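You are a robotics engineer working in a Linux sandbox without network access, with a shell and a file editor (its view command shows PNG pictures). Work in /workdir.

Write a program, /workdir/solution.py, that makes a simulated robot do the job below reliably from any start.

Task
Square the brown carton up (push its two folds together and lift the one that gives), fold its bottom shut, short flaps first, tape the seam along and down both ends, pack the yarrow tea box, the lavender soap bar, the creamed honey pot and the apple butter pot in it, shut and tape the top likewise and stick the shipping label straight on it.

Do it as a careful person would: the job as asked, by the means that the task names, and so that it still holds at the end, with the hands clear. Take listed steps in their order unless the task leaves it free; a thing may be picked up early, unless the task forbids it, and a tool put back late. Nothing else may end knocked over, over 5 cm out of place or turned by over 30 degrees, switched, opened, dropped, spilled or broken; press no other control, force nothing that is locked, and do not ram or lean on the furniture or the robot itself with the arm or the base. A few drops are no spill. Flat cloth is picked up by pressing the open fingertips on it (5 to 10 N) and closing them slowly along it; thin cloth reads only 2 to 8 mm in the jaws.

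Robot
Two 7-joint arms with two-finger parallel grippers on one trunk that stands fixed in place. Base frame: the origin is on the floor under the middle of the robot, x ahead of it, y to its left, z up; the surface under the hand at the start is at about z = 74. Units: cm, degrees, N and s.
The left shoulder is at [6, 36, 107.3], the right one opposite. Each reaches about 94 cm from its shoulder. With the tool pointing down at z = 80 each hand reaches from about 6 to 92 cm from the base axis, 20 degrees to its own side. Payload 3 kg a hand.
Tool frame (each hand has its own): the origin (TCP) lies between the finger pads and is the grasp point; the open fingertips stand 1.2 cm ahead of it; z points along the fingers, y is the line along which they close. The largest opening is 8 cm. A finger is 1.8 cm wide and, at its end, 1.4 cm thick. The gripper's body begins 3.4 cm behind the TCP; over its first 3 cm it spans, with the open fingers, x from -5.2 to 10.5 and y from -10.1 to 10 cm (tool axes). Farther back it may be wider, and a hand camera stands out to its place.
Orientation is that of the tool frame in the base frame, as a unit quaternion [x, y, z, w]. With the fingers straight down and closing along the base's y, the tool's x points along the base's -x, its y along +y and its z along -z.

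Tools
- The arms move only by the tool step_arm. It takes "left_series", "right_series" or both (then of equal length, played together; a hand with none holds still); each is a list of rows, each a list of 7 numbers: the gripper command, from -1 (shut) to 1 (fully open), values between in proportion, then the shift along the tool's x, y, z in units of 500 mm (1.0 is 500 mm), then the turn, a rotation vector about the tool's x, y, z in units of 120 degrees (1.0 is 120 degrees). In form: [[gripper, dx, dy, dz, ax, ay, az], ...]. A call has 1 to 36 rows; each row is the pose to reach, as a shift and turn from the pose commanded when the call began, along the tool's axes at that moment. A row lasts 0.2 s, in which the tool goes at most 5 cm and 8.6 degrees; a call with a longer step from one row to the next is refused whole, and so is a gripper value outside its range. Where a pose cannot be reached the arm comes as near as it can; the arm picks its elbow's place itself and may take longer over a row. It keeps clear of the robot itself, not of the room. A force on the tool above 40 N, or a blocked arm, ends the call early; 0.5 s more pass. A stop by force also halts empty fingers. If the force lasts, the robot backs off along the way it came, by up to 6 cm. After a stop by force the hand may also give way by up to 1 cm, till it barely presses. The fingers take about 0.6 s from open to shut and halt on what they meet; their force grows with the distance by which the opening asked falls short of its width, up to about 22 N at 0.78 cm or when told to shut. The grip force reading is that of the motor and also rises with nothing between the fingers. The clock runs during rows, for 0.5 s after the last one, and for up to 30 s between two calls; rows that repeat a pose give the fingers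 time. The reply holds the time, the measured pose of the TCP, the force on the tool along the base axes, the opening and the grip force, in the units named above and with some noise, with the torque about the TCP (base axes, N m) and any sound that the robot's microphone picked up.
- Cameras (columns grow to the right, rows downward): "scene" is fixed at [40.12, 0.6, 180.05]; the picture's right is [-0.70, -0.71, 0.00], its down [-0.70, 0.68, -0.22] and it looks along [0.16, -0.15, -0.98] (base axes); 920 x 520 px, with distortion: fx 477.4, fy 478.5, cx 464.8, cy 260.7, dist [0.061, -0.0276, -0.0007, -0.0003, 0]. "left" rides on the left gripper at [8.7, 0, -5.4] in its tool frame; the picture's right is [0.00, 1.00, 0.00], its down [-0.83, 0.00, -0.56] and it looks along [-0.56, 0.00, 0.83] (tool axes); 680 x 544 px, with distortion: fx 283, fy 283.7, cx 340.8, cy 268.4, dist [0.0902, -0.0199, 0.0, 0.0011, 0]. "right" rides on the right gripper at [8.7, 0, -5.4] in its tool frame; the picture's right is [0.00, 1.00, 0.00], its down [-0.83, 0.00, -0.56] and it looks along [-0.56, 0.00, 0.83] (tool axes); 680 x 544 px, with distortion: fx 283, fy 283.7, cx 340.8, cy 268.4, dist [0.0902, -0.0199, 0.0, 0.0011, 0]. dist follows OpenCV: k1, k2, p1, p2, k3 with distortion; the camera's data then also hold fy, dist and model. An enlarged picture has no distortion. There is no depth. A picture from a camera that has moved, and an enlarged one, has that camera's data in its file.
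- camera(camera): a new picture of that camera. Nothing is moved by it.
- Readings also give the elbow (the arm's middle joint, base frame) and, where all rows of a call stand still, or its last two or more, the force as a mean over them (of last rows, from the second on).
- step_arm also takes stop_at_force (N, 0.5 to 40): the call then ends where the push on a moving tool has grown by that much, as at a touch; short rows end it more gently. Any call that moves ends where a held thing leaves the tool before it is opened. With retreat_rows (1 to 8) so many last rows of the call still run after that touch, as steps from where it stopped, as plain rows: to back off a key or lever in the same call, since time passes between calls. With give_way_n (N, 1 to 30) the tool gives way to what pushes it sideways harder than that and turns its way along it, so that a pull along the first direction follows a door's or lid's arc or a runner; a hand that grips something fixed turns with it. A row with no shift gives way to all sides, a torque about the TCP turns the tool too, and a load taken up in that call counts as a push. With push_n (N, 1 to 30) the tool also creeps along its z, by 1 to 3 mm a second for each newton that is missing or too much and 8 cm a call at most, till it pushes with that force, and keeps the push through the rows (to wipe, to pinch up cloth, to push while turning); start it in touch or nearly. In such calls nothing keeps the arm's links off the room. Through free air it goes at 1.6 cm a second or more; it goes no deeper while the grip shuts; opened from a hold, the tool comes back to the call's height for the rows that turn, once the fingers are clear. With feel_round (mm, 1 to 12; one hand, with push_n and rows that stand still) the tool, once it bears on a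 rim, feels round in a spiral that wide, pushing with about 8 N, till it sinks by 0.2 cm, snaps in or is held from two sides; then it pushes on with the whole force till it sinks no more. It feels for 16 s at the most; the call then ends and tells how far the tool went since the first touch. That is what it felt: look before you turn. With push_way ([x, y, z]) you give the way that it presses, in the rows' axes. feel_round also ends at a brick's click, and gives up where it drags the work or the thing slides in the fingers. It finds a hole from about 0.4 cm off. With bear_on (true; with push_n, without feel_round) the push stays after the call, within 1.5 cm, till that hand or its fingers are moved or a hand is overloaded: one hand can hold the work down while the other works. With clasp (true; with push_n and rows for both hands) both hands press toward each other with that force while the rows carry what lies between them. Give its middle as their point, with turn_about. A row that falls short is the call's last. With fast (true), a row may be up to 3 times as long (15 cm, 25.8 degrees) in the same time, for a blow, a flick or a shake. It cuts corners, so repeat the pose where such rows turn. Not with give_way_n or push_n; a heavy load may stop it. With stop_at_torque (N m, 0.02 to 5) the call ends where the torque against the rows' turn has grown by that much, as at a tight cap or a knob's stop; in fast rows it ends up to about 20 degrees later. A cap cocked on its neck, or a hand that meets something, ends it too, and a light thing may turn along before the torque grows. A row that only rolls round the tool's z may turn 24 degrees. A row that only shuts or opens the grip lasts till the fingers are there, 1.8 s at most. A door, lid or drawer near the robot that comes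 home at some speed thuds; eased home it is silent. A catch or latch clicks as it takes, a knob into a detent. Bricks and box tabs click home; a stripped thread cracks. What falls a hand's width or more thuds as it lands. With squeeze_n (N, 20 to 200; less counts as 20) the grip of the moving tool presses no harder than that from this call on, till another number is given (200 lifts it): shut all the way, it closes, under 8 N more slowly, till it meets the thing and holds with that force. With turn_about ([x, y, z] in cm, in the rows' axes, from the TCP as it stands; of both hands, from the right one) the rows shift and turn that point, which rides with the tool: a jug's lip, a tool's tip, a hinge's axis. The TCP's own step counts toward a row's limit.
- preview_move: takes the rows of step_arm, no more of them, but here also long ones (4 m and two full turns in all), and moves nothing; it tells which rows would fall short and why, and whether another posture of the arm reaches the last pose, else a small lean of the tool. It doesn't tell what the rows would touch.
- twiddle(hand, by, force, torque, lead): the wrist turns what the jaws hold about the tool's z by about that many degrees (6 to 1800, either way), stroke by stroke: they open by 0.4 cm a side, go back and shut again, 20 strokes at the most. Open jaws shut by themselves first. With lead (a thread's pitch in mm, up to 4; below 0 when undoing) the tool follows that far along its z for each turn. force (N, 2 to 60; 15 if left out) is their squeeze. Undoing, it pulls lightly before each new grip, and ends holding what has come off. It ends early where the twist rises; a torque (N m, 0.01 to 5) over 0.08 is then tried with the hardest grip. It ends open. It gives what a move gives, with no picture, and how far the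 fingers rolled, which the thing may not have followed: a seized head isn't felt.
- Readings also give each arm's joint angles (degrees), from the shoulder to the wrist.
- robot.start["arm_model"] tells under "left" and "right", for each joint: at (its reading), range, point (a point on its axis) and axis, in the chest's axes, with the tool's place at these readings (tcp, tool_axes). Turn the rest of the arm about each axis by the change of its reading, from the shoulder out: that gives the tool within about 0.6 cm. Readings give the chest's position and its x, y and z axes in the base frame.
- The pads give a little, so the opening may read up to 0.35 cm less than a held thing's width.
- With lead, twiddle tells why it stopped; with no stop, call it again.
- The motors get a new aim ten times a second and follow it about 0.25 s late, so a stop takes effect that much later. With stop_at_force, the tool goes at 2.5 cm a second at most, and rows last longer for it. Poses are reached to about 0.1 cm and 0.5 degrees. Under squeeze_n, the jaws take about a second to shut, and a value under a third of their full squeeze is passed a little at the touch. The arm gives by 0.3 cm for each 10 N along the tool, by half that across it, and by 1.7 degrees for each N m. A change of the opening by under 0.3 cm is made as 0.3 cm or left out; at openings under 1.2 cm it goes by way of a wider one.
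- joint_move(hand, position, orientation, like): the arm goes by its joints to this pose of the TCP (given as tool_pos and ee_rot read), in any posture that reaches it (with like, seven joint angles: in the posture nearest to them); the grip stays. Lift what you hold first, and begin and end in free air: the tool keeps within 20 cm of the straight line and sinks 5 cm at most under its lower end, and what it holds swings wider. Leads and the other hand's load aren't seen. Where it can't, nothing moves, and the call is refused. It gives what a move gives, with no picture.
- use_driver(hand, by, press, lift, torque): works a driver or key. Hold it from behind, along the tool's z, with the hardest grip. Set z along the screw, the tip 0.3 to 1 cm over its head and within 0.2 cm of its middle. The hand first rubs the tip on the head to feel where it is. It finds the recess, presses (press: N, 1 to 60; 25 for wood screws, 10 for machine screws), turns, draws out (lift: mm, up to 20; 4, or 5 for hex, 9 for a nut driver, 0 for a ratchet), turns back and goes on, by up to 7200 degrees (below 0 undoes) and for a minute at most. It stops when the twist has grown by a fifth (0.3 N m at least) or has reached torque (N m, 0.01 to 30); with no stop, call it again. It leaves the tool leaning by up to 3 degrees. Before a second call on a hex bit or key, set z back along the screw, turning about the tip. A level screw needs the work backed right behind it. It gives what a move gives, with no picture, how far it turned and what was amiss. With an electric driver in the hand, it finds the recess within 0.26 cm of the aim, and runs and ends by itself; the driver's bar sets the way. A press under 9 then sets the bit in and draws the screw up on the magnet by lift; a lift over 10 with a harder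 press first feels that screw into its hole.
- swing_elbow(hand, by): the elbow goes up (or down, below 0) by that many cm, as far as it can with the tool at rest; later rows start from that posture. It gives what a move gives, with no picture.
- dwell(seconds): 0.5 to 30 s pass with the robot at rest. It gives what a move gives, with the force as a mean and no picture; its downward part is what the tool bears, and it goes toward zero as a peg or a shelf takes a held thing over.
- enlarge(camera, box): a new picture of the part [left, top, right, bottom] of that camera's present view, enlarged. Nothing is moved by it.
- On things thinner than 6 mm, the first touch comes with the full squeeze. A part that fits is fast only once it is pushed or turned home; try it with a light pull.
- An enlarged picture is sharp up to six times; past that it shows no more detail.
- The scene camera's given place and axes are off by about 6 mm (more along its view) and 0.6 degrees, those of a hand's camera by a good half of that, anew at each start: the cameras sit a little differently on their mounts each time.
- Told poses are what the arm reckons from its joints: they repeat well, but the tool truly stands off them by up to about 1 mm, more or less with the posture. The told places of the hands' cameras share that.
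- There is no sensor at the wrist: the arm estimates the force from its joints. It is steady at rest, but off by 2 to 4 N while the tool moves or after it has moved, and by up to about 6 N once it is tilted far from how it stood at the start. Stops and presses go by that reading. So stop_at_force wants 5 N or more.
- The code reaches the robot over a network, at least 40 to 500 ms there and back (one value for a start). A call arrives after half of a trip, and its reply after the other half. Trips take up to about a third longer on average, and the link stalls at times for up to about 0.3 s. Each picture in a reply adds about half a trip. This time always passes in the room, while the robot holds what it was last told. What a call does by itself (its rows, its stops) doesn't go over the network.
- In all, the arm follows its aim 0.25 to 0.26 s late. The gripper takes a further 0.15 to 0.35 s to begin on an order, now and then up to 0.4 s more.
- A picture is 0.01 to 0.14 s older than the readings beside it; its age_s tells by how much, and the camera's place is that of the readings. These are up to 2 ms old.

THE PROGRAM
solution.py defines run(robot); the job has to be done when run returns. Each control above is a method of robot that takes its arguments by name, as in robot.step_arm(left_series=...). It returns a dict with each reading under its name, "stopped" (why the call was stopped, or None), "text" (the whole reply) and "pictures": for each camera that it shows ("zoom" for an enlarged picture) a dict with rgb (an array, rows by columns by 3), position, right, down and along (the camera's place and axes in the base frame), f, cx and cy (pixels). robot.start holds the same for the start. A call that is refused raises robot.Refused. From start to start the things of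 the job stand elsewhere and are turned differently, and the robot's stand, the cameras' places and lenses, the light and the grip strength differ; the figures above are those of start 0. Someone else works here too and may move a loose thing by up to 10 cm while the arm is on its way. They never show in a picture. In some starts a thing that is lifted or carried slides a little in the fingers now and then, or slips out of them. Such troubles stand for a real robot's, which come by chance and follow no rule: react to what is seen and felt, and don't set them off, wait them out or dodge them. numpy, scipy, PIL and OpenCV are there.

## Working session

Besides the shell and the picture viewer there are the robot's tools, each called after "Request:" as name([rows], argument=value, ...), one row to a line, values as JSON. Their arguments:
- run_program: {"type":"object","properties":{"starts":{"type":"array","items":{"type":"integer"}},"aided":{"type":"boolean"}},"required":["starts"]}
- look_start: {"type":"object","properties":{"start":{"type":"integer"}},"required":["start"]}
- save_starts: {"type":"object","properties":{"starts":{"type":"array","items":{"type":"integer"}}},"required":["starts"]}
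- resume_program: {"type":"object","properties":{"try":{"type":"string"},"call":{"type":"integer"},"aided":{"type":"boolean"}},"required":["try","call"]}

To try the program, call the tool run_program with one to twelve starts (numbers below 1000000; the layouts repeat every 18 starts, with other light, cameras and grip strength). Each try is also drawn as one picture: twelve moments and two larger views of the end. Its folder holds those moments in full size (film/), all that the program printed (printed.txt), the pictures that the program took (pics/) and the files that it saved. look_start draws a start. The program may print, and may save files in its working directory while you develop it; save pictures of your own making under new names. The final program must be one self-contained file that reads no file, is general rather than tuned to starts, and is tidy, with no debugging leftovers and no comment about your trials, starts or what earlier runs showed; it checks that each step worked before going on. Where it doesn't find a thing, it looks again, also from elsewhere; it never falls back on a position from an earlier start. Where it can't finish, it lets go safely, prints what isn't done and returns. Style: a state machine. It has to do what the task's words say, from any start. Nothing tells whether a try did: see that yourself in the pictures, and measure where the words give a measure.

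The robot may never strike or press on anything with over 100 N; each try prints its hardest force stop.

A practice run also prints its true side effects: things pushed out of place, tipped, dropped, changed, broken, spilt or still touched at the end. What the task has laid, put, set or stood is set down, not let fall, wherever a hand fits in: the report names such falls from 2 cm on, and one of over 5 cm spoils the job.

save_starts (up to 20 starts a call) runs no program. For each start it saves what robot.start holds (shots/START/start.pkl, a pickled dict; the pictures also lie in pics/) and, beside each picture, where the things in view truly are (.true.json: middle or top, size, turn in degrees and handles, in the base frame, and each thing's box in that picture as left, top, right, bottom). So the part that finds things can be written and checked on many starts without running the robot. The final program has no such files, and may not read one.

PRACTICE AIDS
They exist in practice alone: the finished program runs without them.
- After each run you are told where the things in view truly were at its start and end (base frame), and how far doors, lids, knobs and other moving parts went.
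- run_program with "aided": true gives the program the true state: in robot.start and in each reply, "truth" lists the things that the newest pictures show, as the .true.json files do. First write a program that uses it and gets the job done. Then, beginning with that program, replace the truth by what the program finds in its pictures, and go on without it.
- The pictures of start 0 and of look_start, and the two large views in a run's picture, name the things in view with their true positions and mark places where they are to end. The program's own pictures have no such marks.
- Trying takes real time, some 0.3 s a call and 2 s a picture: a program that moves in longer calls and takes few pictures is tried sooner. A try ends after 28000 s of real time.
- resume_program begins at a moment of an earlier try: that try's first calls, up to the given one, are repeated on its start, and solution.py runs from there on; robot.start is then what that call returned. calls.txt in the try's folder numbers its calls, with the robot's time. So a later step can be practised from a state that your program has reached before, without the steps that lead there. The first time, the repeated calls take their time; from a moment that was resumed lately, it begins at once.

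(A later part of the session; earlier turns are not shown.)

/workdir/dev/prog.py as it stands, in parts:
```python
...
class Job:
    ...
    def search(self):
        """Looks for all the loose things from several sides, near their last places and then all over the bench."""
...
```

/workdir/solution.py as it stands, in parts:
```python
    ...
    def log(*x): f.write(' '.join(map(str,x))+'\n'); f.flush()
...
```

Request:
run_program(starts=[36,37,38,39,42,43,44,45], aided=true)

```text
start 36: the program ran to its end; ended at 150 s after 88 calls; force stops 0; side effects: none; picture: runs/054_start36/film.png
truly, at the start (base frame, cm): brown carton middle [56.9, -22.1, 74.2], turned -96.0 degrees; yarrow tea box middle [64.2, -1.1, 75.8], turned -124.0 degrees; brown carton inside top [52.4, -21.6, 82.8], turned -96.0 degrees; lavender soap bar middle [62.2, 12.0, 75.3], turned -72.0 degrees; creamed honey pot middle [52.8, 21.2, 76.0], turned 30.0 degrees; apple butter pot middle [45.0, -3.5, 76.0], turned 113.0 degrees; shipping label middle [77.0, 5.0, 81.5], turned -57.0 degrees; brown carton back bottom flap middle [45.7, -38.0, 75.2], turned to 0.0 degrees (shut 90.0, open 0.0); brown carton back wall middle [55.0, -39.0, 75.2], turned to 178.0 degrees (shut 90.0, open 0.0); brown carton front bottom flap middle [47.5, -21.1, 74.2], turned to 0.0 degrees (shut 90.0, open 0.0); brown carton left bottom flap middle [48.3, -17.6, 74.9], turned to 0.0 degrees (shut 90.0, open 0.0); brown carton left wall middle [57.3, -18.6, 74.9], turned to 2.0 degrees (shut 90.0, open 0.0); brown carton back top flap middle [64.3, -40.0, 75.2], turned to 0.0 degrees (shut 90.0, open 0.0); brown carton front top flap middle [66.2, -23.2, 74.2], turned to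 0.0 degrees (shut 90.0, open 0.0); brown carton left top flap middle [66.2, -19.6, 74.9], turned to 0.0 degrees (shut 90.0, open 0.0); label feeder middle [79.2, 6.4, 77.7], turned -57.0 degrees
truly, at the end (base frame, cm): brown carton middle [56.9, -22.1, 74.2], turned -96.0 degrees; yarrow tea box middle [64.2, -1.1, 75.8], turned -124.0 degrees; brown carton inside top [52.4, -21.6, 82.8], turned -96.0 degrees; lavender soap bar middle [62.2, 12.1, 75.3], turned -72.0 degrees; creamed honey pot middle [52.8, 21.1, 76.0], turned 30.0 degrees; apple butter pot middle [45.0, -3.6, 76.0], turned 113.0 degrees; shipping label middle [77.0, 5.0, 81.5], turned -57.0 degrees; red tape gun middle [60.4, -69.7, 76.9], turned 10.0 degrees; brown carton right top flap middle [63.6, -43.5, 74.5], turned to -0.0 degrees (shut 90.0, open 0.0); brown carton right wall middle [54.6, -42.5, 74.5], turned to 2.0 degrees (shut 90.0, open 0.0); brown carton back top flap middle [64.3, -40.0, 75.2], turned to 0.0 degrees (shut 90.0, open 0.0); brown carton back wall middle [55.0, -39.0, 75.2], turned to 178.0 degrees (shut 90.0, open 0.0); brown carton back bottom flap middle [45.7, -38.0, 75.2], turned to 0.0 degrees (shut 90.0, open 0.0); jar of quince middle [98.0, -68.0, 82.2], turned -86.0 degrees
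truly, parts that move: brown carton back bottom flap turns from 90 (shut) to 0 (open) degrees: 0 at the start, 0 to 0 on the way, 0 at the end; brown carton back wall turns from 90 (shut) to 0 (open) degrees: 178 at the start, 178 to 178 on the way, 178 at the end; brown carton front bottom flap turns from 90 (shut) to 0 (open) degrees: 0 at the start, 0 to 0 on the way, 0 at the end; brown carton left bottom flap turns from 90 (shut) to 0 (open) degrees: 0 at the start, 0 to 0 on the way, 0 at the end; brown carton left wall turns from 90 (shut) to 0 (open) degrees: 2 at the start, 2 to 2 on the way, 2 at the end; brown carton back top flap turns from 90 (shut) to 0 (open) degrees: 0 at the start, 0 to 0 on the way, 0 at the end; brown carton front top flap turns from 90 (shut) to 0 (open) degrees: 0 at the start, 0 to 0 on the way, 0 at the end; brown carton left top flap turns from 90 (shut) to 0 (open) degrees: 0 at the start, 0 to 0 on the way, 0 at the end

start 37: the program crashed; ended at 19 s after 12 calls; force stops 0; side effects: order tea is still touched; picture: runs/054_start37/film.png
truly, at the start (base frame, cm): brown carton middle [51.5, -18.8, 74.2], turned -81.0 degrees; yarrow tea box middle [70.3, -6.6, 75.8], turned 137.0 degrees; brown carton inside top [47.1, -19.4, 82.8], turned -81.0 degrees; lavender soap bar middle [57.5, 16.4, 75.3], turned -48.0 degrees; creamed honey pot middle [46.9, 6.4, 76.0], turned -151.0 degrees; apple butter pot middle [44.4, 19.4, 76.0], turned -18.0 degrees; shipping label middle [74.9, 18.7, 81.5], turned -59.0 degrees; brown carton left bottom flap middle [42.1, -16.6, 74.9], turned to 0.0 degrees (shut 90.0, open 0.0); brown carton front bottom flap middle [42.2, -20.1, 74.2], turned to 0.0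 degrees (shut 90.0, open 0.0); brown carton left wall middle [51.0, -15.3, 74.9], turned to 2.0 degrees (shut 90.0, open 0.0); brown carton back bottom flap middle [44.7, -36.9, 75.2], turned to 0.0 degrees (shut 90.0, open 0.0); brown carton back wall middle [54.0, -35.6, 75.2], turned to 178.0 degrees (shut 90.0, open 0.0); label feeder middle [77.1, 20.0, 77.7], turned -59.0 degrees; brown carton left top flap middle [59.9, -14.0, 74.9], turned to 0.0 degrees (shut 90.0, open 0.0); brown carton front top flap middle [60.8, -17.4, 74.2], turned to 0.0 degrees (shut 90.0, open 0.0); brown carton right bottom flap middle [45.6, -40.4, 74.5], turned to -0.0 degrees (shut 90.0, open 0.0)
truly, at the end (base frame, cm): brown carton middle [51.5, -18.8, 74.2], turned -81.0 degrees; yarrow tea box middle [68.5, -9.7, 94.3], turned 137.0 degrees; brown carton inside top [47.1, -19.4, 82.8], turned -81.0 degrees; lavender soap bar middle [57.5, 16.4, 75.3], turned -48.0 degrees; creamed honey pot middle [46.9, 6.4, 76.0], turned -151.0 degrees; apple butter pot middle [44.4, 19.4, 76.0], turned -18.0 degrees; brown carton left top flap middle [59.9, -14.0, 74.9], turned to 0.0 degrees (shut 90.0, open 0.0); brown carton front top flap middle [60.8, -17.4, 74.2], turned to 0.0 degrees (shut 90.0, open 0.0); brown carton left wall middle [51.0, -15.3, 74.9], turned to 2.0 degrees (shut 90.0, open 0.0); carton leaflet middle [91.0, -26.3, 87.3], turned -93.0 degrees; brown carton left bottom flap middle [42.1, -16.6, 74.9], turned to 0.0 degrees (shut 90.0, open 0.0); brown carton back top flap middle [63.3, -34.2, 75.2], turned to 0.0 degrees (shut 90.0, open 0.0); brown carton front bottom flap middle [42.2, -20.1, 74.2], turned to 0.0 degrees (shut 90.0, open 0.0); label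 feeder middle [77.1, 20.0, 77.7], turned -59.0 degrees; brown carton back wall middle [54.0, -35.6, 75.2], turned to 178.0 degrees (shut 90.0, open 0.0); brown carton right top flap middle [63.4, -37.7, 74.5], turned to -0.0 degrees (shut 90.0, open 0.0)
truly, parts that move: brown carton left bottom flap turns from 90 (shut) to 0 (open) degrees: 0 at the start, 0 to 0 on the way, 0 at the end; brown carton front bottom flap turns from 90 (shut) to 0 (open) degrees: 0 at the start, 0 to 0 on the way, 0 at the end; brown carton left wall turns from 90 (shut) to 0 (open) degrees: 2 at the start, 2 to 2 on the way, 2 at the end; brown carton back bottom flap turns from 90 (shut) to 0 (open) degrees: 0 at the start, 0 to 0 on the way, 0 at the end; brown carton back wall turns from 90 (shut) to 0 (open) degrees: 178 at the start, 178 to 178 on the way, 178 at the end; brown carton left top flap turns from 90 (shut) to 0 (open) degrees: 0 at the start, 0 to 0 on the way, 0 at the end; brown carton front top flap turns from 90 (shut) to 0 (open) degrees: 0 at the start, 0 to 0 on the way, 0 at the end; brown carton right bottom flap turns from 90 (shut) to 0 (open) degrees: -0 at the start, -0 to -0 on the way, -0 at the end
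Traceback (most recent call last):
  File "solution.py", line 34, in run
    rig.perform(Leg({h:[a.moved(np.array(s))]},2.5))
    ~~~~~~~~~~~^^^^^^^^^^^^^^^^^^^^^^^^^^^^^^^^^^^^^
  File "/workdir/dev/prog.py", line 931, in perform
    raise Trouble(f"the arm stopped: {stopped}")
prog.Trouble: the arm stopped: out of reach

During handling of the above exception, another exception occurred:

Traceback (most recent call last):
  File "solution.py", line 42, in run
    except Trouble as e: log(n,'!!',e); rig.back_out()
                                        ~~~~~~~~~~~~^^
  File "/workdir/dev/prog.py", line 949, in back_out
    self.perform(Leg({hand: poses[::-1] for hand, poses in rows.items()}))
    ~~~~~~~~~~~~^^^^^^^^^^^^^^^^^^^^^^^^^^^^^^^^^^^^^^^^^^^^^^^^^^^^^^^^^^
  File "/workdir/dev/prog.py", line 931, in perform
    raise Trouble(f"the arm stopped: {stopped}")
prog.Trouble: the arm stopped: out of reach

start 38: the program ran to its end; ended at 138 s after 80 calls; force stops 0; side effects: none; picture: runs/054_start38/film.png
truly, at the start (base frame, cm): brown carton middle [55.7, -20.6, 74.2], turned -87.0 degrees; yarrow tea box middle [55.1, 5.5, 75.8], turned 154.0 degrees; brown carton inside top [51.3, -20.8, 82.8], turned -87.0 degrees; lavender soap bar middle [75.3, -8.4, 75.3], turned -45.0 degrees; creamed honey pot middle [45.3, 19.0, 76.0], turned 99.0 degrees; apple butter pot middle [54.7, 24.6, 76.0], turned 169.0 degrees; shipping label middle [74.2, 11.6, 81.5], turned -92.0 degrees; brown carton back wall middle [56.7, -37.5, 75.2], turned to 178.0 degrees (shut 90.0, open 0.0); brown carton back bottom flap middle [47.3, -38.1, 75.2], turned to 0.0 degrees (shut 90.0, open 0.0); brown carton right wall middle [56.9, -41.1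, 74.5], turned to 2.0 degrees (shut 90.0, open 0.0); brown carton back top flap middle [66.0, -37.0, 75.2], turned to 0.0 degrees (shut 90.0, open 0.0); brown carton right bottom flap middle [47.9, -41.6, 74.5], turned to -0.0 degrees (shut 90.0, open 0.0); brown carton right top flap middle [65.8, -40.5, 74.5], turned to -0.0 degrees (shut 90.0, open 0.0); brown carton front bottom flap middle [46.3, -21.1, 74.2], turned to 0.0 degrees (shut 90.0, open 0.0); brown carton left wall middle [55.5, -17.1, 74.9], turned to 2.0 degrees (shut 90.0, open 0.0); brown carton left bottom flap middle [46.5, -17.6, 74.9], turned to 0.0 degrees (shut 90.0, open 0.0)
truly, at the end (base frame, cm): yarrow tea box middle [55.1, 5.6, 75.8], turned 154.0 degrees; lavender soap bar middle [82.3, -3.5, 75.3], turned -45.0 degrees; creamed honey pot middle [45.2, 19.0, 76.0], turned 99.0 degrees; apple butter pot middle [54.7, 24.5, 76.0], turned 169.0 degrees; shipping label middle [74.2, 11.6, 81.5], turned -92.0 degrees; red tape gun middle [60.4, -69.6, 76.9], turned 10.0 degrees; brown carton right wall middle [56.9, -41.1, 74.5], turned to 2.0 degrees (shut 90.0, open 0.0); brown carton right bottom flap middle [47.9, -41.6, 74.5], turned to -0.0 degrees (shut 90.0, open 0.0); brown carton right top flap middle [65.8, -40.5, 74.5], turned to -0.0 degrees (shut 90.0, open 0.0); brown carton back wall middle [56.7, -37.5, 75.2], turned to 178.0 degrees (shut 90.0, open 0.0); brown carton back bottom flap middle [47.3, -38.1, 75.2], turned to 0.0 degrees (shut 90.0, open 0.0); brown carton back top flap middle [66.0, -37.0, 75.2], turned to 0.0 degrees (shut 90.0, open 0.0); jar of quince middle [98.0, -68.0, 82.2], turned -86.0 degrees; label feeder middle [76.8, 11.5, 77.7], turned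 -92.0 degrees
truly, parts that move: brown carton back wall turns from 90 (shut) to 0 (open) degrees: 178 at the start, 178 to 178 on the way, 178 at the end; brown carton back bottom flap turns from 90 (shut) to 0 (open) degrees: 0 at the start, 0 to 0 on the way, 0 at the end; brown carton right wall turns from 90 (shut) to 0 (open) degrees: 2 at the start, 2 to 2 on the way, 2 at the end; brown carton back top flap turns from 90 (shut) to 0 (open) degrees: 0 at the start, 0 to 0 on the way, 0 at the end; brown carton right bottom flap turns from 90 (shut) to 0 (open) degrees: -0 at the start, -0 to -0 on the way, -0 at the end; brown carton right top flap turns from 90 (shut) to 0 (open) degrees: -0 at the start, -0 to -0 on the way, -0 at the end; brown carton front bottom flap turns from 90 (shut) to 0 (open) degrees: 0 at the start, 0 to 0 on the way, 0 at the end; brown carton left wall turns from 90 (shut) to 0 (open) degrees: 2 at the start, 2 to 2 on the way, 2 at the end

start 39: the program ran to its end; ended at 152 s after 88 calls; force stops 0; side effects: none; picture: runs/054_start39/film.png
truly, at the start (base frame, cm): brown carton middle [56.2, -19.3, 74.2], turned -70.0 degrees; yarrow tea box middle [56.1, -0.1, 75.8], turned 16.0 degrees; brown carton inside top [52.0, -20.9, 82.8], turned -70.0 degrees; lavender soap bar middle [63.9, 24.2, 75.3], turned 140.0 degrees; creamed honey pot middle [46.1, 2.4, 76.0], turned 88.0 degrees; apple butter pot middle [48.6, 22.9, 76.0], turned -52.0 degrees; shipping label middle [70.0, 5.0, 81.5], turned -64.0 degrees; brown carton left bottom flap middle [46.5, -19.2, 74.9], turned to 0.0 degrees (shut 90.0, open 0.0); brown carton front bottom flap middle [47.4, -22.6, 74.2], turned to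 0.0 degrees (shut 90.0, open 0.0); label feeder middle [72.3, 6.1, 77.7], turned -64.0 degrees; brown carton back bottom flap middle [53.3, -38.5, 75.2], turned to 0.0 degrees (shut 90.0, open 0.0); brown carton left wall middle [54.9, -16.0, 74.9], turned to 2.0 degrees (shut 90.0, open 0.0); brown carton back wall middle [62.1, -35.3, 75.2], turned to 178.0 degrees (shut 90.0, open 0.0); brown carton left top flap middle [63.4, -12.9, 74.9], turned to 0.0 degrees (shut 90.0, open 0.0); brown carton front top flap middle [65.0, -16.1, 74.2], turned to 0.0 degrees (shut 90.0, open 0.0); brown carton back top flap middle [70.9, -32.0, 75.2], turned to 0.0 degrees (shut 90.0, open 0.0)
truly, at the end (base frame, cm): yarrow tea box middle [56.1, -0.1, 75.8], turned 16.0 degrees; brown carton inside top [52.0, -20.9, 82.8], turned -70.0 degrees; lavender soap bar middle [63.9, 24.2, 75.3], turned 140.0 degrees; creamed honey pot middle [46.2, 2.4, 76.0], turned 88.0 degrees; apple butter pot middle [48.6, 23.0, 76.0], turned -52.0 degrees; shipping label middle [70.0, 5.0, 81.5], turned -64.0 degrees; red tape gun middle [60.4, -64.6, 76.9], turned 9.0 degrees; brown carton right bottom flap middle [54.8, -41.7, 74.5], turned to -0.0 degrees (shut 90.0, open 0.0); brown carton back bottom flap middle [53.3, -38.5, 75.2], turned to 0.0 degrees (shut 90.0, open 0.0); brown carton right wall middle [63.3, -38.6, 74.5], turned to 2.0 degrees (shut 90.0, open 0.0); brown carton back wall middle [62.1, -35.3, 75.2], turned to 178.0 degrees (shut 90.0, open 0.0); brown carton right top flap middle [71.7, -35.4, 74.5], turned to -0.0 degrees (shut 90.0, open 0.0); brown carton back top flap middle [70.9, -32.0, 75.2], turned to 0.0 degrees (shut 90.0, open 0.0); jar of quince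 middle [98.0, -63.0, 82.2], turned -86.0 degrees; label feeder middle [72.3, 6.1, 77.7], turned -64.0 degrees
truly, parts that move: brown carton left bottom flap turns from 90 (shut) to 0 (open) degrees: 0 at the start, 0 to 0 on the way, 0 at the end; brown carton front bottom flap turns from 90 (shut) to 0 (open) degrees: 0 at the start, 0 to 0 on the way, 0 at the end; brown carton back bottom flap turns from 90 (shut) to 0 (open) degrees: 0 at the start, 0 to 0 on the way, 0 at the end; brown carton left wall turns from 90 (shut) to 0 (open) degrees: 2 at the start, 2 to 2 on the way, 2 at the end; brown carton back wall turns from 90 (shut) to 0 (open) degrees: 178 at the start, 178 to 178 on the way, 178 at the end; brown carton left top flap turns from 90 (shut) to 0 (open) degrees: 0 at the start, 0 to 0 on the way, 0 at the end; brown carton front top flap turns from 90 (shut) to 0 (open) degrees: 0 at the start, 0 to 0 on the way, 0 at the end; brown carton back top flap turns from 90 (shut) to 0 (open) degrees: 0 at the start, 0 to 0 on the way, 0 at the end

start 42: the program crashed; ended at 121 s after 70 calls; force stops 1, the hardest at 46 N; side effects: order gun is still touched; picture: runs/054_start42/film.png
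truly, at the start (base frame, cm): brown carton middle [58.3, -18.2, 74.2], turned -88.0 degrees; yarrow tea box middle [65.7, 0.2, 75.8], turned -20.0 degrees; brown carton inside top [53.9, -18.3, 82.8], turned -88.0 degrees; lavender soap bar middle [66.4, 20.6, 75.3], turned -129.0 degrees; creamed honey pot middle [61.4, 10.1, 76.0], turned 30.0 degrees; apple butter pot middle [51.2, 17.3, 76.0], turned -129.0 degrees; shipping label middle [81.3, 8.0, 81.5], turned -96.0 degrees; brown carton front bottom flap middle [49.0, -18.5, 74.2], turned to 0.0 degrees (shut 90.0, open 0.0); brown carton left bottom flap middle [49.2, -15.0, 74.9], turned to 0.0 degrees (shut 90.0, open 0.0); brown carton left wall middle [58.2, -14.7, 74.9], turned to 2.0 degrees (shut 90.0, open 0.0); brown carton back bottom flap middle [49.7, -35.5, 75.2], turned to 0.0 degrees (shut 90.0, open 0.0); brown carton back wall middle [59.0, -35.1, 75.2], turned to 178.0 degrees (shut 90.0, open 0.0); brown carton left top flap middle [67.2, -14.3, 74.9], turned to 0.0 degrees (shut 90.0, open 0.0); brown carton front top flap middle [67.7, -17.8, 74.2], turned to 0.0 degrees (shut 90.0, open 0.0); brown carton back top flap middle [68.4, -34.7, 75.2], turned to 0.0 degrees (shut 90.0, open 0.0)
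truly, at the end (base frame, cm): brown carton middle [58.3, -18.2, 74.2], turned -88.0 degrees; yarrow tea box middle [65.7, 0.2, 75.8], turned -20.0 degrees; brown carton inside top [53.9, -18.3, 82.8], turned -88.0 degrees; lavender soap bar middle [66.4, 20.6, 75.3], turned -129.0 degrees; creamed honey pot middle [61.5, 10.0, 76.0], turned 33.0 degrees; apple butter pot middle [58.7, 16.0, 76.0], turned -137.0 degrees; shipping label middle [81.3, 8.0, 81.5], turned -96.0 degrees; red tape gun middle [69.4, -71.1, 76.9], turned 11.0 degrees; brown carton back top flap middle [68.4, -34.7, 75.2], turned to 0.0 degrees (shut 90.0, open 0.0); brown carton back wall middle [59.0, -35.1, 75.2], turned to 178.0 degrees (shut 90.0, open 0.0); jar of quince middle [108.0, -68.0, 82.2], turned -86.0 degrees; brown carton back bottom flap middle [49.7, -35.5, 75.2], turned to 0.0 degrees (shut 90.0, open 0.0)
truly, parts that move: brown carton front bottom flap turns from 90 (shut) to 0 (open) degrees: 0 at the start, 0 to 0 on the way, 0 at the end; brown carton left bottom flap turns from 90 (shut) to 0 (open) degrees: 0 at the start, 0 to 0 on the way, 0 at the end; brown carton left wall turns from 90 (shut) to 0 (open) degrees: 2 at the start, 2 to 2 on the way, 2 at the end; brown carton back bottom flap turns from 90 (shut) to 0 (open) degrees: 0 at the start, 0 to 0 on the way, 0 at the end; brown carton back wall turns from 90 (shut) to 0 (open) degrees: 178 at the start, 178 to 178 on the way, 178 at the end; brown carton left top flap turns from 90 (shut) to 0 (open) degrees: 0 at the start, 0 to 0 on the way, 0 at the end; brown carton front top flap turns from 90 (shut) to 0 (open) degrees: 0 at the start, 0 to 0 on the way, 0 at the end; brown carton back top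 flap turns from 90 (shut) to 0 (open) degrees: 0 at the start, 0 to 0 on the way, 0 at the end
Traceback (most recent call last):
  File "solution.py", line 34, in run
    rig.perform(Leg({h:[a.moved(np.array(s))]},2.5))
    ~~~~~~~~~~~^^^^^^^^^^^^^^^^^^^^^^^^^^^^^^^^^^^^^
  File "/workdir/dev/prog.py", line 931, in perform
    raise Trouble(f"the arm stopped: {stopped}")
prog.Trouble: the arm stopped: stopped in row 3 (right hand): the held thing left the tool; the commanded pose is now the measured one

During handling of the above exception, another exception occurred:

Traceback (most recent call last):
  File "solution.py", line 42, in run
    except Trouble as e: log(n,'!!',e); rig.back_out()
                                        ~~~~~~~~~~~~^^
  File "/workdir/dev/prog.py", line 949, in back_out
    self.perform(Leg({hand: poses[::-1] for hand, poses in rows.items()}))
    ~~~~~~~~~~~~^^^^^^^^^^^^^^^^^^^^^^^^^^^^^^^^^^^^^^^^^^^^^^^^^^^^^^^^^^
  File "/workdir/dev/prog.py", line 931, in perform
    raise Trouble(f"the arm stopped: {stopped}")
prog.Trouble: the arm stopped: stopped in row 2 (right hand): the force on the tool passed its limit at 46 N (the readings are from after the stop); the commanded pose is now the measured one

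start 43: the program ran to its end; ended at 140 s after 77 calls; force stops 0; side effects: none; picture: runs/054_start43/film.png
truly, at the start (base frame, cm): brown carton middle [61.9, -14.5, 74.2], turned -79.0 degrees; yarrow tea box middle [61.1, 4.5, 75.8], turned -18.0 degrees; brown carton inside top [57.5, -15.4, 82.8], turned -79.0 degrees; lavender soap bar middle [54.3, 19.5, 75.3], turned -151.0 degrees; creamed honey pot middle [50.4, 9.7, 76.0], turned 20.0 degrees; apple butter pot middle [72.5, 7.0, 76.0], turned -38.0 degrees; shipping label middle [82.2, 20.4, 81.5], turned -97.0 degrees; brown carton left bottom flap middle [52.4, -12.8, 74.9], turned to 0.0 degrees (shut 90.0, open 0.0); brown carton front bottom flap middle [52.7, -16.3, 74.2], turned to 0.0 degrees (shut 90.0, open 0.0); brown carton left wall middle [61.2, -11.0, 74.9], turned to 2.0 degrees (shut 90.0, open 0.0); brown carton back bottom flap middle [56.0, -33.0, 75.2], turned to 0.0 degrees (shut 90.0, open 0.0); brown carton back wall middle [65.2, -31.2, 75.2], turned to 178.0 degrees (shut 90.0, open 0.0); brown carton left top flap middle [70.0, -9.3, 74.9], turned to 0.0 degrees (shut 90.0, open 0.0); brown carton front top flap middle [71.1, -12.7, 74.2], turned to 0.0 degrees (shut 90.0, open 0.0); brown carton back top flap middle [74.4, -29.3, 75.2], turned to 0.0 degrees (shut 90.0, open 0.0); label feeder middle [84.8, 20.1, 77.7], turned -97.0 degrees
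truly, at the end (base frame, cm): brown carton middle [61.9, -14.5, 74.2], turned -79.0 degrees; yarrow tea box middle [61.1, 4.5, 75.8], turned -18.0 degrees; brown carton inside top [57.5, -15.4, 82.8], turned -79.0 degrees; lavender soap bar middle [59.3, 14.4, 75.3], turned -150.0 degrees; creamed honey pot middle [50.4, 9.6, 76.0], turned 18.0 degrees; apple butter pot middle [72.5, 6.9, 76.0], turned -38.0 degrees; shipping label middle [82.2, 20.4, 81.5], turned -97.0 degrees; red tape gun middle [65.4, -59.6, 76.9], turned 10.0 degrees; brown carton right bottom flap middle [57.0, -36.3, 74.5], turned to -0.0 degrees (shut 90.0, open 0.0); brown carton right wall middle [65.9, -34.6, 74.5], turned to 2.0 degrees (shut 90.0, open 0.0); brown carton back bottom flap middle [56.0, -33.0, 75.2], turned to 0.0 degrees (shut 90.0, open 0.0); brown carton back wall middle [65.2, -31.2, 75.2], turned to 178.0 degrees (shut 90.0, open 0.0); brown carton right top flap middle [74.7, -32.8, 74.5], turned to -0.0 degrees (shut 90.0, open 0.0); brown carton back top flap middle [74.4, -29.3, 75.2], turned to 0.0 degrees (shut 90.0, open 0.0); jar of quince middle [103.0, -58.0, 82.2], turned -86.0 degrees
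truly, parts that move: brown carton left bottom flap turns from 90 (shut) to 0 (open) degrees: 0 at the start, 0 to 0 on the way, 0 at the end; brown carton front bottom flap turns from 90 (shut) to 0 (open) degrees: 0 at the start, 0 to 0 on the way, 0 at the end; brown carton left wall turns from 90 (shut) to 0 (open) degrees: 2 at the start, 2 to 2 on the way, 2 at the end; brown carton back bottom flap turns from 90 (shut) to 0 (open) degrees: 0 at the start, 0 to 0 on the way, 0 at the end; brown carton back wall turns from 90 (shut) to 0 (open) degrees: 178 at the start, 178 to 178 on the way, 178 at the end; brown carton left top flap turns from 90 (shut) to 0 (open) degrees: 0 at the start, 0 to 0 on the way, 0 at the end; brown carton front top flap turns from 90 (shut) to 0 (open) degrees: 0 at the start, 0 to 0 on the way, 0 at the end; brown carton back top flap turns from 90 (shut) to 0 (open) degrees: 0 at the start, 0 to 0 on the way, 0 at the end

start 44: the program ran to its end; ended at 154 s after 88 calls; force stops 0; side effects: none; picture: runs/054_start44/film.png
truly, at the start (base frame, cm): brown carton middle [56.8, -24.2, 74.2], turned -90.0 degrees; yarrow tea box middle [56.6, -6.0, 75.8], turned 133.0 degrees; brown carton inside top [52.4, -24.2, 82.8], turned -90.0 degrees; lavender soap bar middle [57.3, 4.5, 75.3], turned 158.0 degrees; creamed honey pot middle [40.0, 3.2, 76.0], turned 143.0 degrees; apple butter pot middle [58.0, 20.8, 76.0], turned -142.0 degrees; shipping label middle [73.0, 8.0, 81.5], turned -90.0 degrees; brown carton left bottom flap middle [47.8, -20.7, 74.9], turned to 0.0 degrees (shut 90.0, open 0.0); brown carton front bottom flap middle [47.4, -24.2, 74.2], turned to 0.0 degrees (shut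 90.0, open 0.0); brown carton left wall middle [56.8, -20.7, 74.9], turned to 2.0 degrees (shut 90.0, open 0.0); brown carton back bottom flap middle [47.5, -41.2, 75.2], turned to 0.0 degrees (shut 90.0, open 0.0); brown carton back wall middle [56.8, -41.2, 75.2], turned to 178.0 degrees (shut 90.0, open 0.0); brown carton left top flap middle [65.8, -20.7, 74.9], turned to 0.0 degrees (shut 90.0, open 0.0); label feeder middle [75.6, 8.0, 77.7], turned -90.0 degrees; brown carton front top flap middle [66.2, -24.2, 74.2], turned to 0.0 degrees (shut 90.0, open 0.0); brown carton back top flap middle [66.2, -41.2, 75.2], turned to 0.0 degrees (shut 90.0, open 0.0)
truly, at the end (base frame, cm): yarrow tea box middle [56.6, -6.0, 75.8], turned 133.0 degrees; brown carton inside top [52.4, -24.2, 82.8], turned -90.0 degrees; lavender soap bar middle [57.3, 4.4, 75.3], turned 158.0 degrees; creamed honey pot middle [40.0, 3.3, 76.0], turned 143.0 degrees; apple butter pot middle [58.0, 20.8, 76.0], turned -142.0 degrees; shipping label middle [73.0, 8.0, 81.5], turned -90.0 degrees; red tape gun middle [60.4, -69.5, 76.9], turned 10.0 degrees; brown carton right wall middle [56.8, -44.7, 74.5], turned to 2.0 degrees (shut 90.0, open 0.0); brown carton right top flap middle [65.8, -44.7, 74.5], turned to -0.0 degrees (shut 90.0, open 0.0); brown carton back wall middle [56.8, -41.2, 75.2], turned to 178.0 degrees (shut 90.0, open 0.0); brown carton back top flap middle [66.2, -41.2, 75.2], turned to 0.0 degrees (shut 90.0, open 0.0); brown carton back bottom flap middle [47.5, -41.2, 75.2], turned to 0.0 degrees (shut 90.0, open 0.0); jar of quince middle [98.0, -68.0, 82.2], turned -86.0 degrees; label feeder middle [75.6, 8.0, 77.7], turned -90.0 degrees
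truly, parts that move: brown carton left bottom flap turns from 90 (shut) to 0 (open) degrees: 0 at the start, 0 to 0 on the way, 0 at the end; brown carton front bottom flap turns from 90 (shut) to 0 (open) degrees: 0 at the start, 0 to 0 on the way, 0 at the end; brown carton left wall turns from 90 (shut) to 0 (open) degrees: 2 at the start, 2 to 2 on the way, 2 at the end; brown carton back bottom flap turns from 90 (shut) to 0 (open) degrees: 0 at the start, 0 to 0 on the way, 0 at the end; brown carton back wall turns from 90 (shut) to 0 (open) degrees: 178 at the start, 178 to 178 on the way, 178 at the end; brown carton left top flap turns from 90 (shut) to 0 (open) degrees: 0 at the start, 0 to 0 on the way, 0 at the end; brown carton front top flap turns from 90 (shut) to 0 (open) degrees: 0 at the start, 0 to 0 on the way, 0 at the end; brown carton back top flap turns from 90 (shut) to 0 (open) degrees: 0 at the start, 0 to 0 on the way, 0 at the end

start 45: the program ran to its end; ended at 152 s after 82 calls; force stops 0; side effects: none; picture: runs/054_start45/film.png
truly, at the start (base frame, cm): brown carton middle [64.8, -23.2, 74.2], turned -110.0 degrees; yarrow tea box middle [56.3, 25.2, 75.8], turned 164.0 degrees; brown carton inside top [60.7, -21.6, 82.8], turned -110.0 degrees; lavender soap bar middle [50.9, 3.1, 75.3], turned 53.0 degrees; creamed honey pot middle [61.9, 9.6, 76.0], turned -7.0 degrees; apple butter pot middle [67.7, 19.1, 76.0], turned -129.0 degrees; shipping label middle [78.2, 6.3, 81.5], turned -92.0 degrees; brown carton back bottom flap middle [50.1, -35.8, 75.2], turned to 0.0 degrees (shut 90.0, open 0.0); brown carton back wall middle [58.9, -39.1, 75.2], turned to 178.0 degrees (shut 90.0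, open 0.0); brown carton right bottom flap middle [49.3, -39.3, 74.5], turned to -0.0 degrees (shut 90.0, open 0.0); brown carton right wall middle [57.7, -42.4, 74.5], turned to 2.0 degrees (shut 90.0, open 0.0); label feeder middle [80.8, 6.2, 77.7], turned -92.0 degrees; brown carton back top flap middle [67.7, -42.4, 75.2], turned to 0.0 degrees (shut 90.0, open 0.0); brown carton front bottom flap middle [56.0, -19.9, 74.2], turned to 0.0 degrees (shut 90.0, open 0.0); brown carton right top flap middle [66.1, -45.6, 74.5], turned to -0.0 degrees (shut 90.0, open 0.0); brown carton left bottom flap middle [57.6, -16.8, 74.9], turned to 0.0 degrees (shut 90.0, open 0.0)
truly, at the end (base frame, cm): yarrow tea box middle [56.3, 25.3, 75.8], turned 164.0 degrees; brown carton inside top [60.7, -21.6, 82.8], turned -110.0 degrees; lavender soap bar middle [51.0, 3.1, 75.3], turned 53.0 degrees; creamed honey pot middle [61.9, 9.7, 76.0], turned -7.0 degrees; apple butter pot middle [67.8, 19.2, 76.0], turned -129.0 degrees; shipping label middle [78.2, 6.3, 81.5], turned -92.0 degrees; red tape gun middle [65.4, -64.6, 76.9], turned 10.0 degrees; brown carton right top flap middle [66.1, -45.6, 74.5], turned to -0.0 degrees (shut 90.0, open 0.0); brown carton back top flap middle [67.7, -42.4, 75.2], turned to 0.0 degrees (shut 90.0, open 0.0); brown carton right wall middle [57.7, -42.4, 74.5], turned to 2.0 degrees (shut 90.0, open 0.0); brown carton back wall middle [58.9, -39.1, 75.2], turned to 178.0 degrees (shut 90.0, open 0.0); brown carton right bottom flap middle [49.3, -39.3, 74.5], turned to -0.0 degrees (shut 90.0, open 0.0); brown carton back bottom flap middle [50.1, -35.8, 75.2], turned to 0.0 degrees (shut 90.0, open 0.0); jar of quince middle [103.0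, -63.0, 82.2], turned -86.0 degrees
truly, parts that move: brown carton back bottom flap turns from 90 (shut) to 0 (open) degrees: 0 at the start, 0 to 0 on the way, 0 at the end; brown carton back wall turns from 90 (shut) to 0 (open) degrees: 178 at the start, 178 to 178 on the way, 178 at the end; brown carton right bottom flap turns from 90 (shut) to 0 (open) degrees: -0 at the start, -0 to -0 on the way, -0 at the end; brown carton right wall turns from 90 (shut) to 0 (open) degrees: 2 at the start, 2 to 2 on the way, 2 at the end; brown carton back top flap turns from 90 (shut) to 0 (open) degrees: 0 at the start, 0 to 0 on the way, 0 at the end; brown carton front bottom flap turns from 90 (shut) to 0 (open) degrees: 0 at the start, 0 to 0 on the way, 0 at the end; brown carton right top flap turns from 90 (shut) to 0 (open) degrees: -0 at the start, -0 to -0 on the way, -0 at the end; brown carton left bottom flap turns from 90 (shut) to 0 (open) degrees: 0 at the start, 0 to 0 on the way, 0 at the end
```

```bash
cd /workdir; for s in 36 37 38 39 42 43 44 45; do echo "== $s"; python3 - <<E
import re
last=None
for l in open('runs/054_start$s/log.txt'):
    l=l.rstrip(); m=re.search(r'\[(-?[\d.]+), (-?[\d.]+), (-?[\d.]+)\] z',l)
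    if m:
        v=[float(x) for x in m.groups()]
        if l.startswith(' ') and max(abs(a-b) for a,b in zip(v,last))<.25: continue
        last=v
    print(re.sub(r'(creamed|yarrow|lavender|butter) ','',l)[:170])
E
done
```

```text
== 36
tea box w5.12/19 [-3.2, 0.0, 0.3] z[74.0, 77.6] y-124
soap bar w5.00/19 [-2.4, 0.0, -0.0] z[74.0, 76.6] y-72
honey pot w5.36/19 [-0.6, -0.0, 1.6] z[74.0, 78.1] y30
apple pot w5.36/19 [-0.4, -0.0, 1.1] z[74.0, 78.1] y113
tape gun w2.20/19 [-3.6, 1.6, 0.9] z[74.0, 79.8] y10
== 37
tea box w5.10/18 [-3.1, -0.0, 0.2] z[74.0, 77.6] y136
tea box !! the arm stopped: out of reach
== 38
tea box w5.10/18 [-3.1, 0.0, 0.2] z[74.0, 77.6] y154
soap bar !! the fingers missed their hold
honey pot w5.35/18 [-0.6, -0.0, 1.5] z[74.0, 78.1] y99
apple pot w5.32/19 [-0.4, -0.1, 1.2] z[74.0, 78.1] y169
tape gun w2.20/19 [-3.6, 1.7, 0.9] z[74.0, 79.8] y10
    (0, 0, 6) w2.20/31 [-3.4, 1.8, 1.2] z[78.9, 86.4] y10
== 39
tea box w5.09/17 [-3.2, -0.0, 0.2] z[74.0, 77.6] y16
soap bar w4.99/21 [-2.4, 0.0, -0.0] z[74.0, 76.6] y140
honey pot w5.42/21 [-0.5, 0.0, 1.4] z[74.0, 78.1] y88
apple pot w5.38/20 [-0.4, -0.0, 1.2] z[74.0, 78.1] y-52
tape gun w2.20/20 [-3.5, 1.7, 0.9] z[74.0, 79.8] y10
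    (0, 0, 8) w2.20/41 [-3.4, 1.7, 1.2] z[80.9, 88.3] y10
== 42
tea box w5.10/16 [-3.2, -0.0, 0.3] z[74.0, 77.6] y-20
soap bar w4.99/18 [-2.3, -0.0, -0.1] z[74.0, 76.6] y-129
honey pot w5.37/18 [-0.5, 0.0, 1.5] z[74.0, 78.1] y30
apple pot !! the fingers missed their hold
tape gun w2.21/17 [-3.6, 1.7, 0.9] z[74.0, 79.8] y10
    (0, 0, 2) w2.21/17 [-3.5, 1.7, 1.2] z[74.3, 82.3] y10
    #63 t118 step_arm r3 lF[0, 0, -1] w7.15 rF[-2, -1, 0] w1.40 stopped in row 3 (right hand): the held thing left the tool; the commanded pose is now the measured one
tape gun !! the arm stopped: stopped in row 3 (right hand): the held thing left the tool; the commanded pose is now the measured one
    #65 t121 step_arm r2 lF[1, 1, -2] w7.15 rF[-3, 1, 6] w0.00 stopped in row 2 (right hand): the force on the tool passed its limit at 46 N (the readings are from after 
== 43
tea box w5.08/19 [-3.2, -0.0, 0.1] z[74.0, 77.6] y-18
    #21 t41 step_arm l7 lF[0, 0, 3] w6.91 rF[0, -2, 0] w8.00 stopped in row 5 (left hand): the force on the tool changed by as much as was asked; the commanded pose now l
soap bar !! the fingers came down on something
honey pot w5.42/19 [-0.5, 0.0, 1.5] z[74.0, 78.1] y20
apple pot w5.39/19 [-0.3, 0.0, 1.1] z[74.0, 78.1] y-38
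tape gun w2.20/19 [-3.5, 1.7, 0.9] z[74.0, 79.8] y10
    (0, 0, 8) w2.20/32 [-3.4, 1.7, 1.2] z[80.8, 88.5] y10
== 44
tea box w5.10/17 [-3.1, 0.0, 0.2] z[74.0, 77.6] y133
soap bar w4.98/18 [-2.4, 0.1, -0.0] z[74.0, 76.6] y158
honey pot w5.36/18 [-0.4, 0.0, 1.5] z[74.0, 78.1] y143
apple pot w5.36/18 [-0.4, -0.0, 1.1] z[74.0, 78.1] y-142
tape gun w2.20/18 [-3.5, 1.7, 1.0] z[74.0, 79.8] y10
== 45
tea box w5.10/21 [-3.3, 0.0, 0.2] z[74.0, 77.6] y164
soap bar w4.98/17 [-2.4, -0.0, 0.1] z[74.0, 76.6] y53
honey pot w5.38/18 [-0.4, -0.1, 1.4] z[74.0, 78.1] y-7
apple pot w5.40/17 [-0.4, -0.1, 1.2] z[74.0, 78.1] y-129
tape gun w2.20/17 [-3.5, 1.7, 0.9] z[74.0, 79.8] y10
    (0, 0, 2) w2.20/17 [-3.4, 1.8, 1.2] z[74.6, 82.3] y10
```

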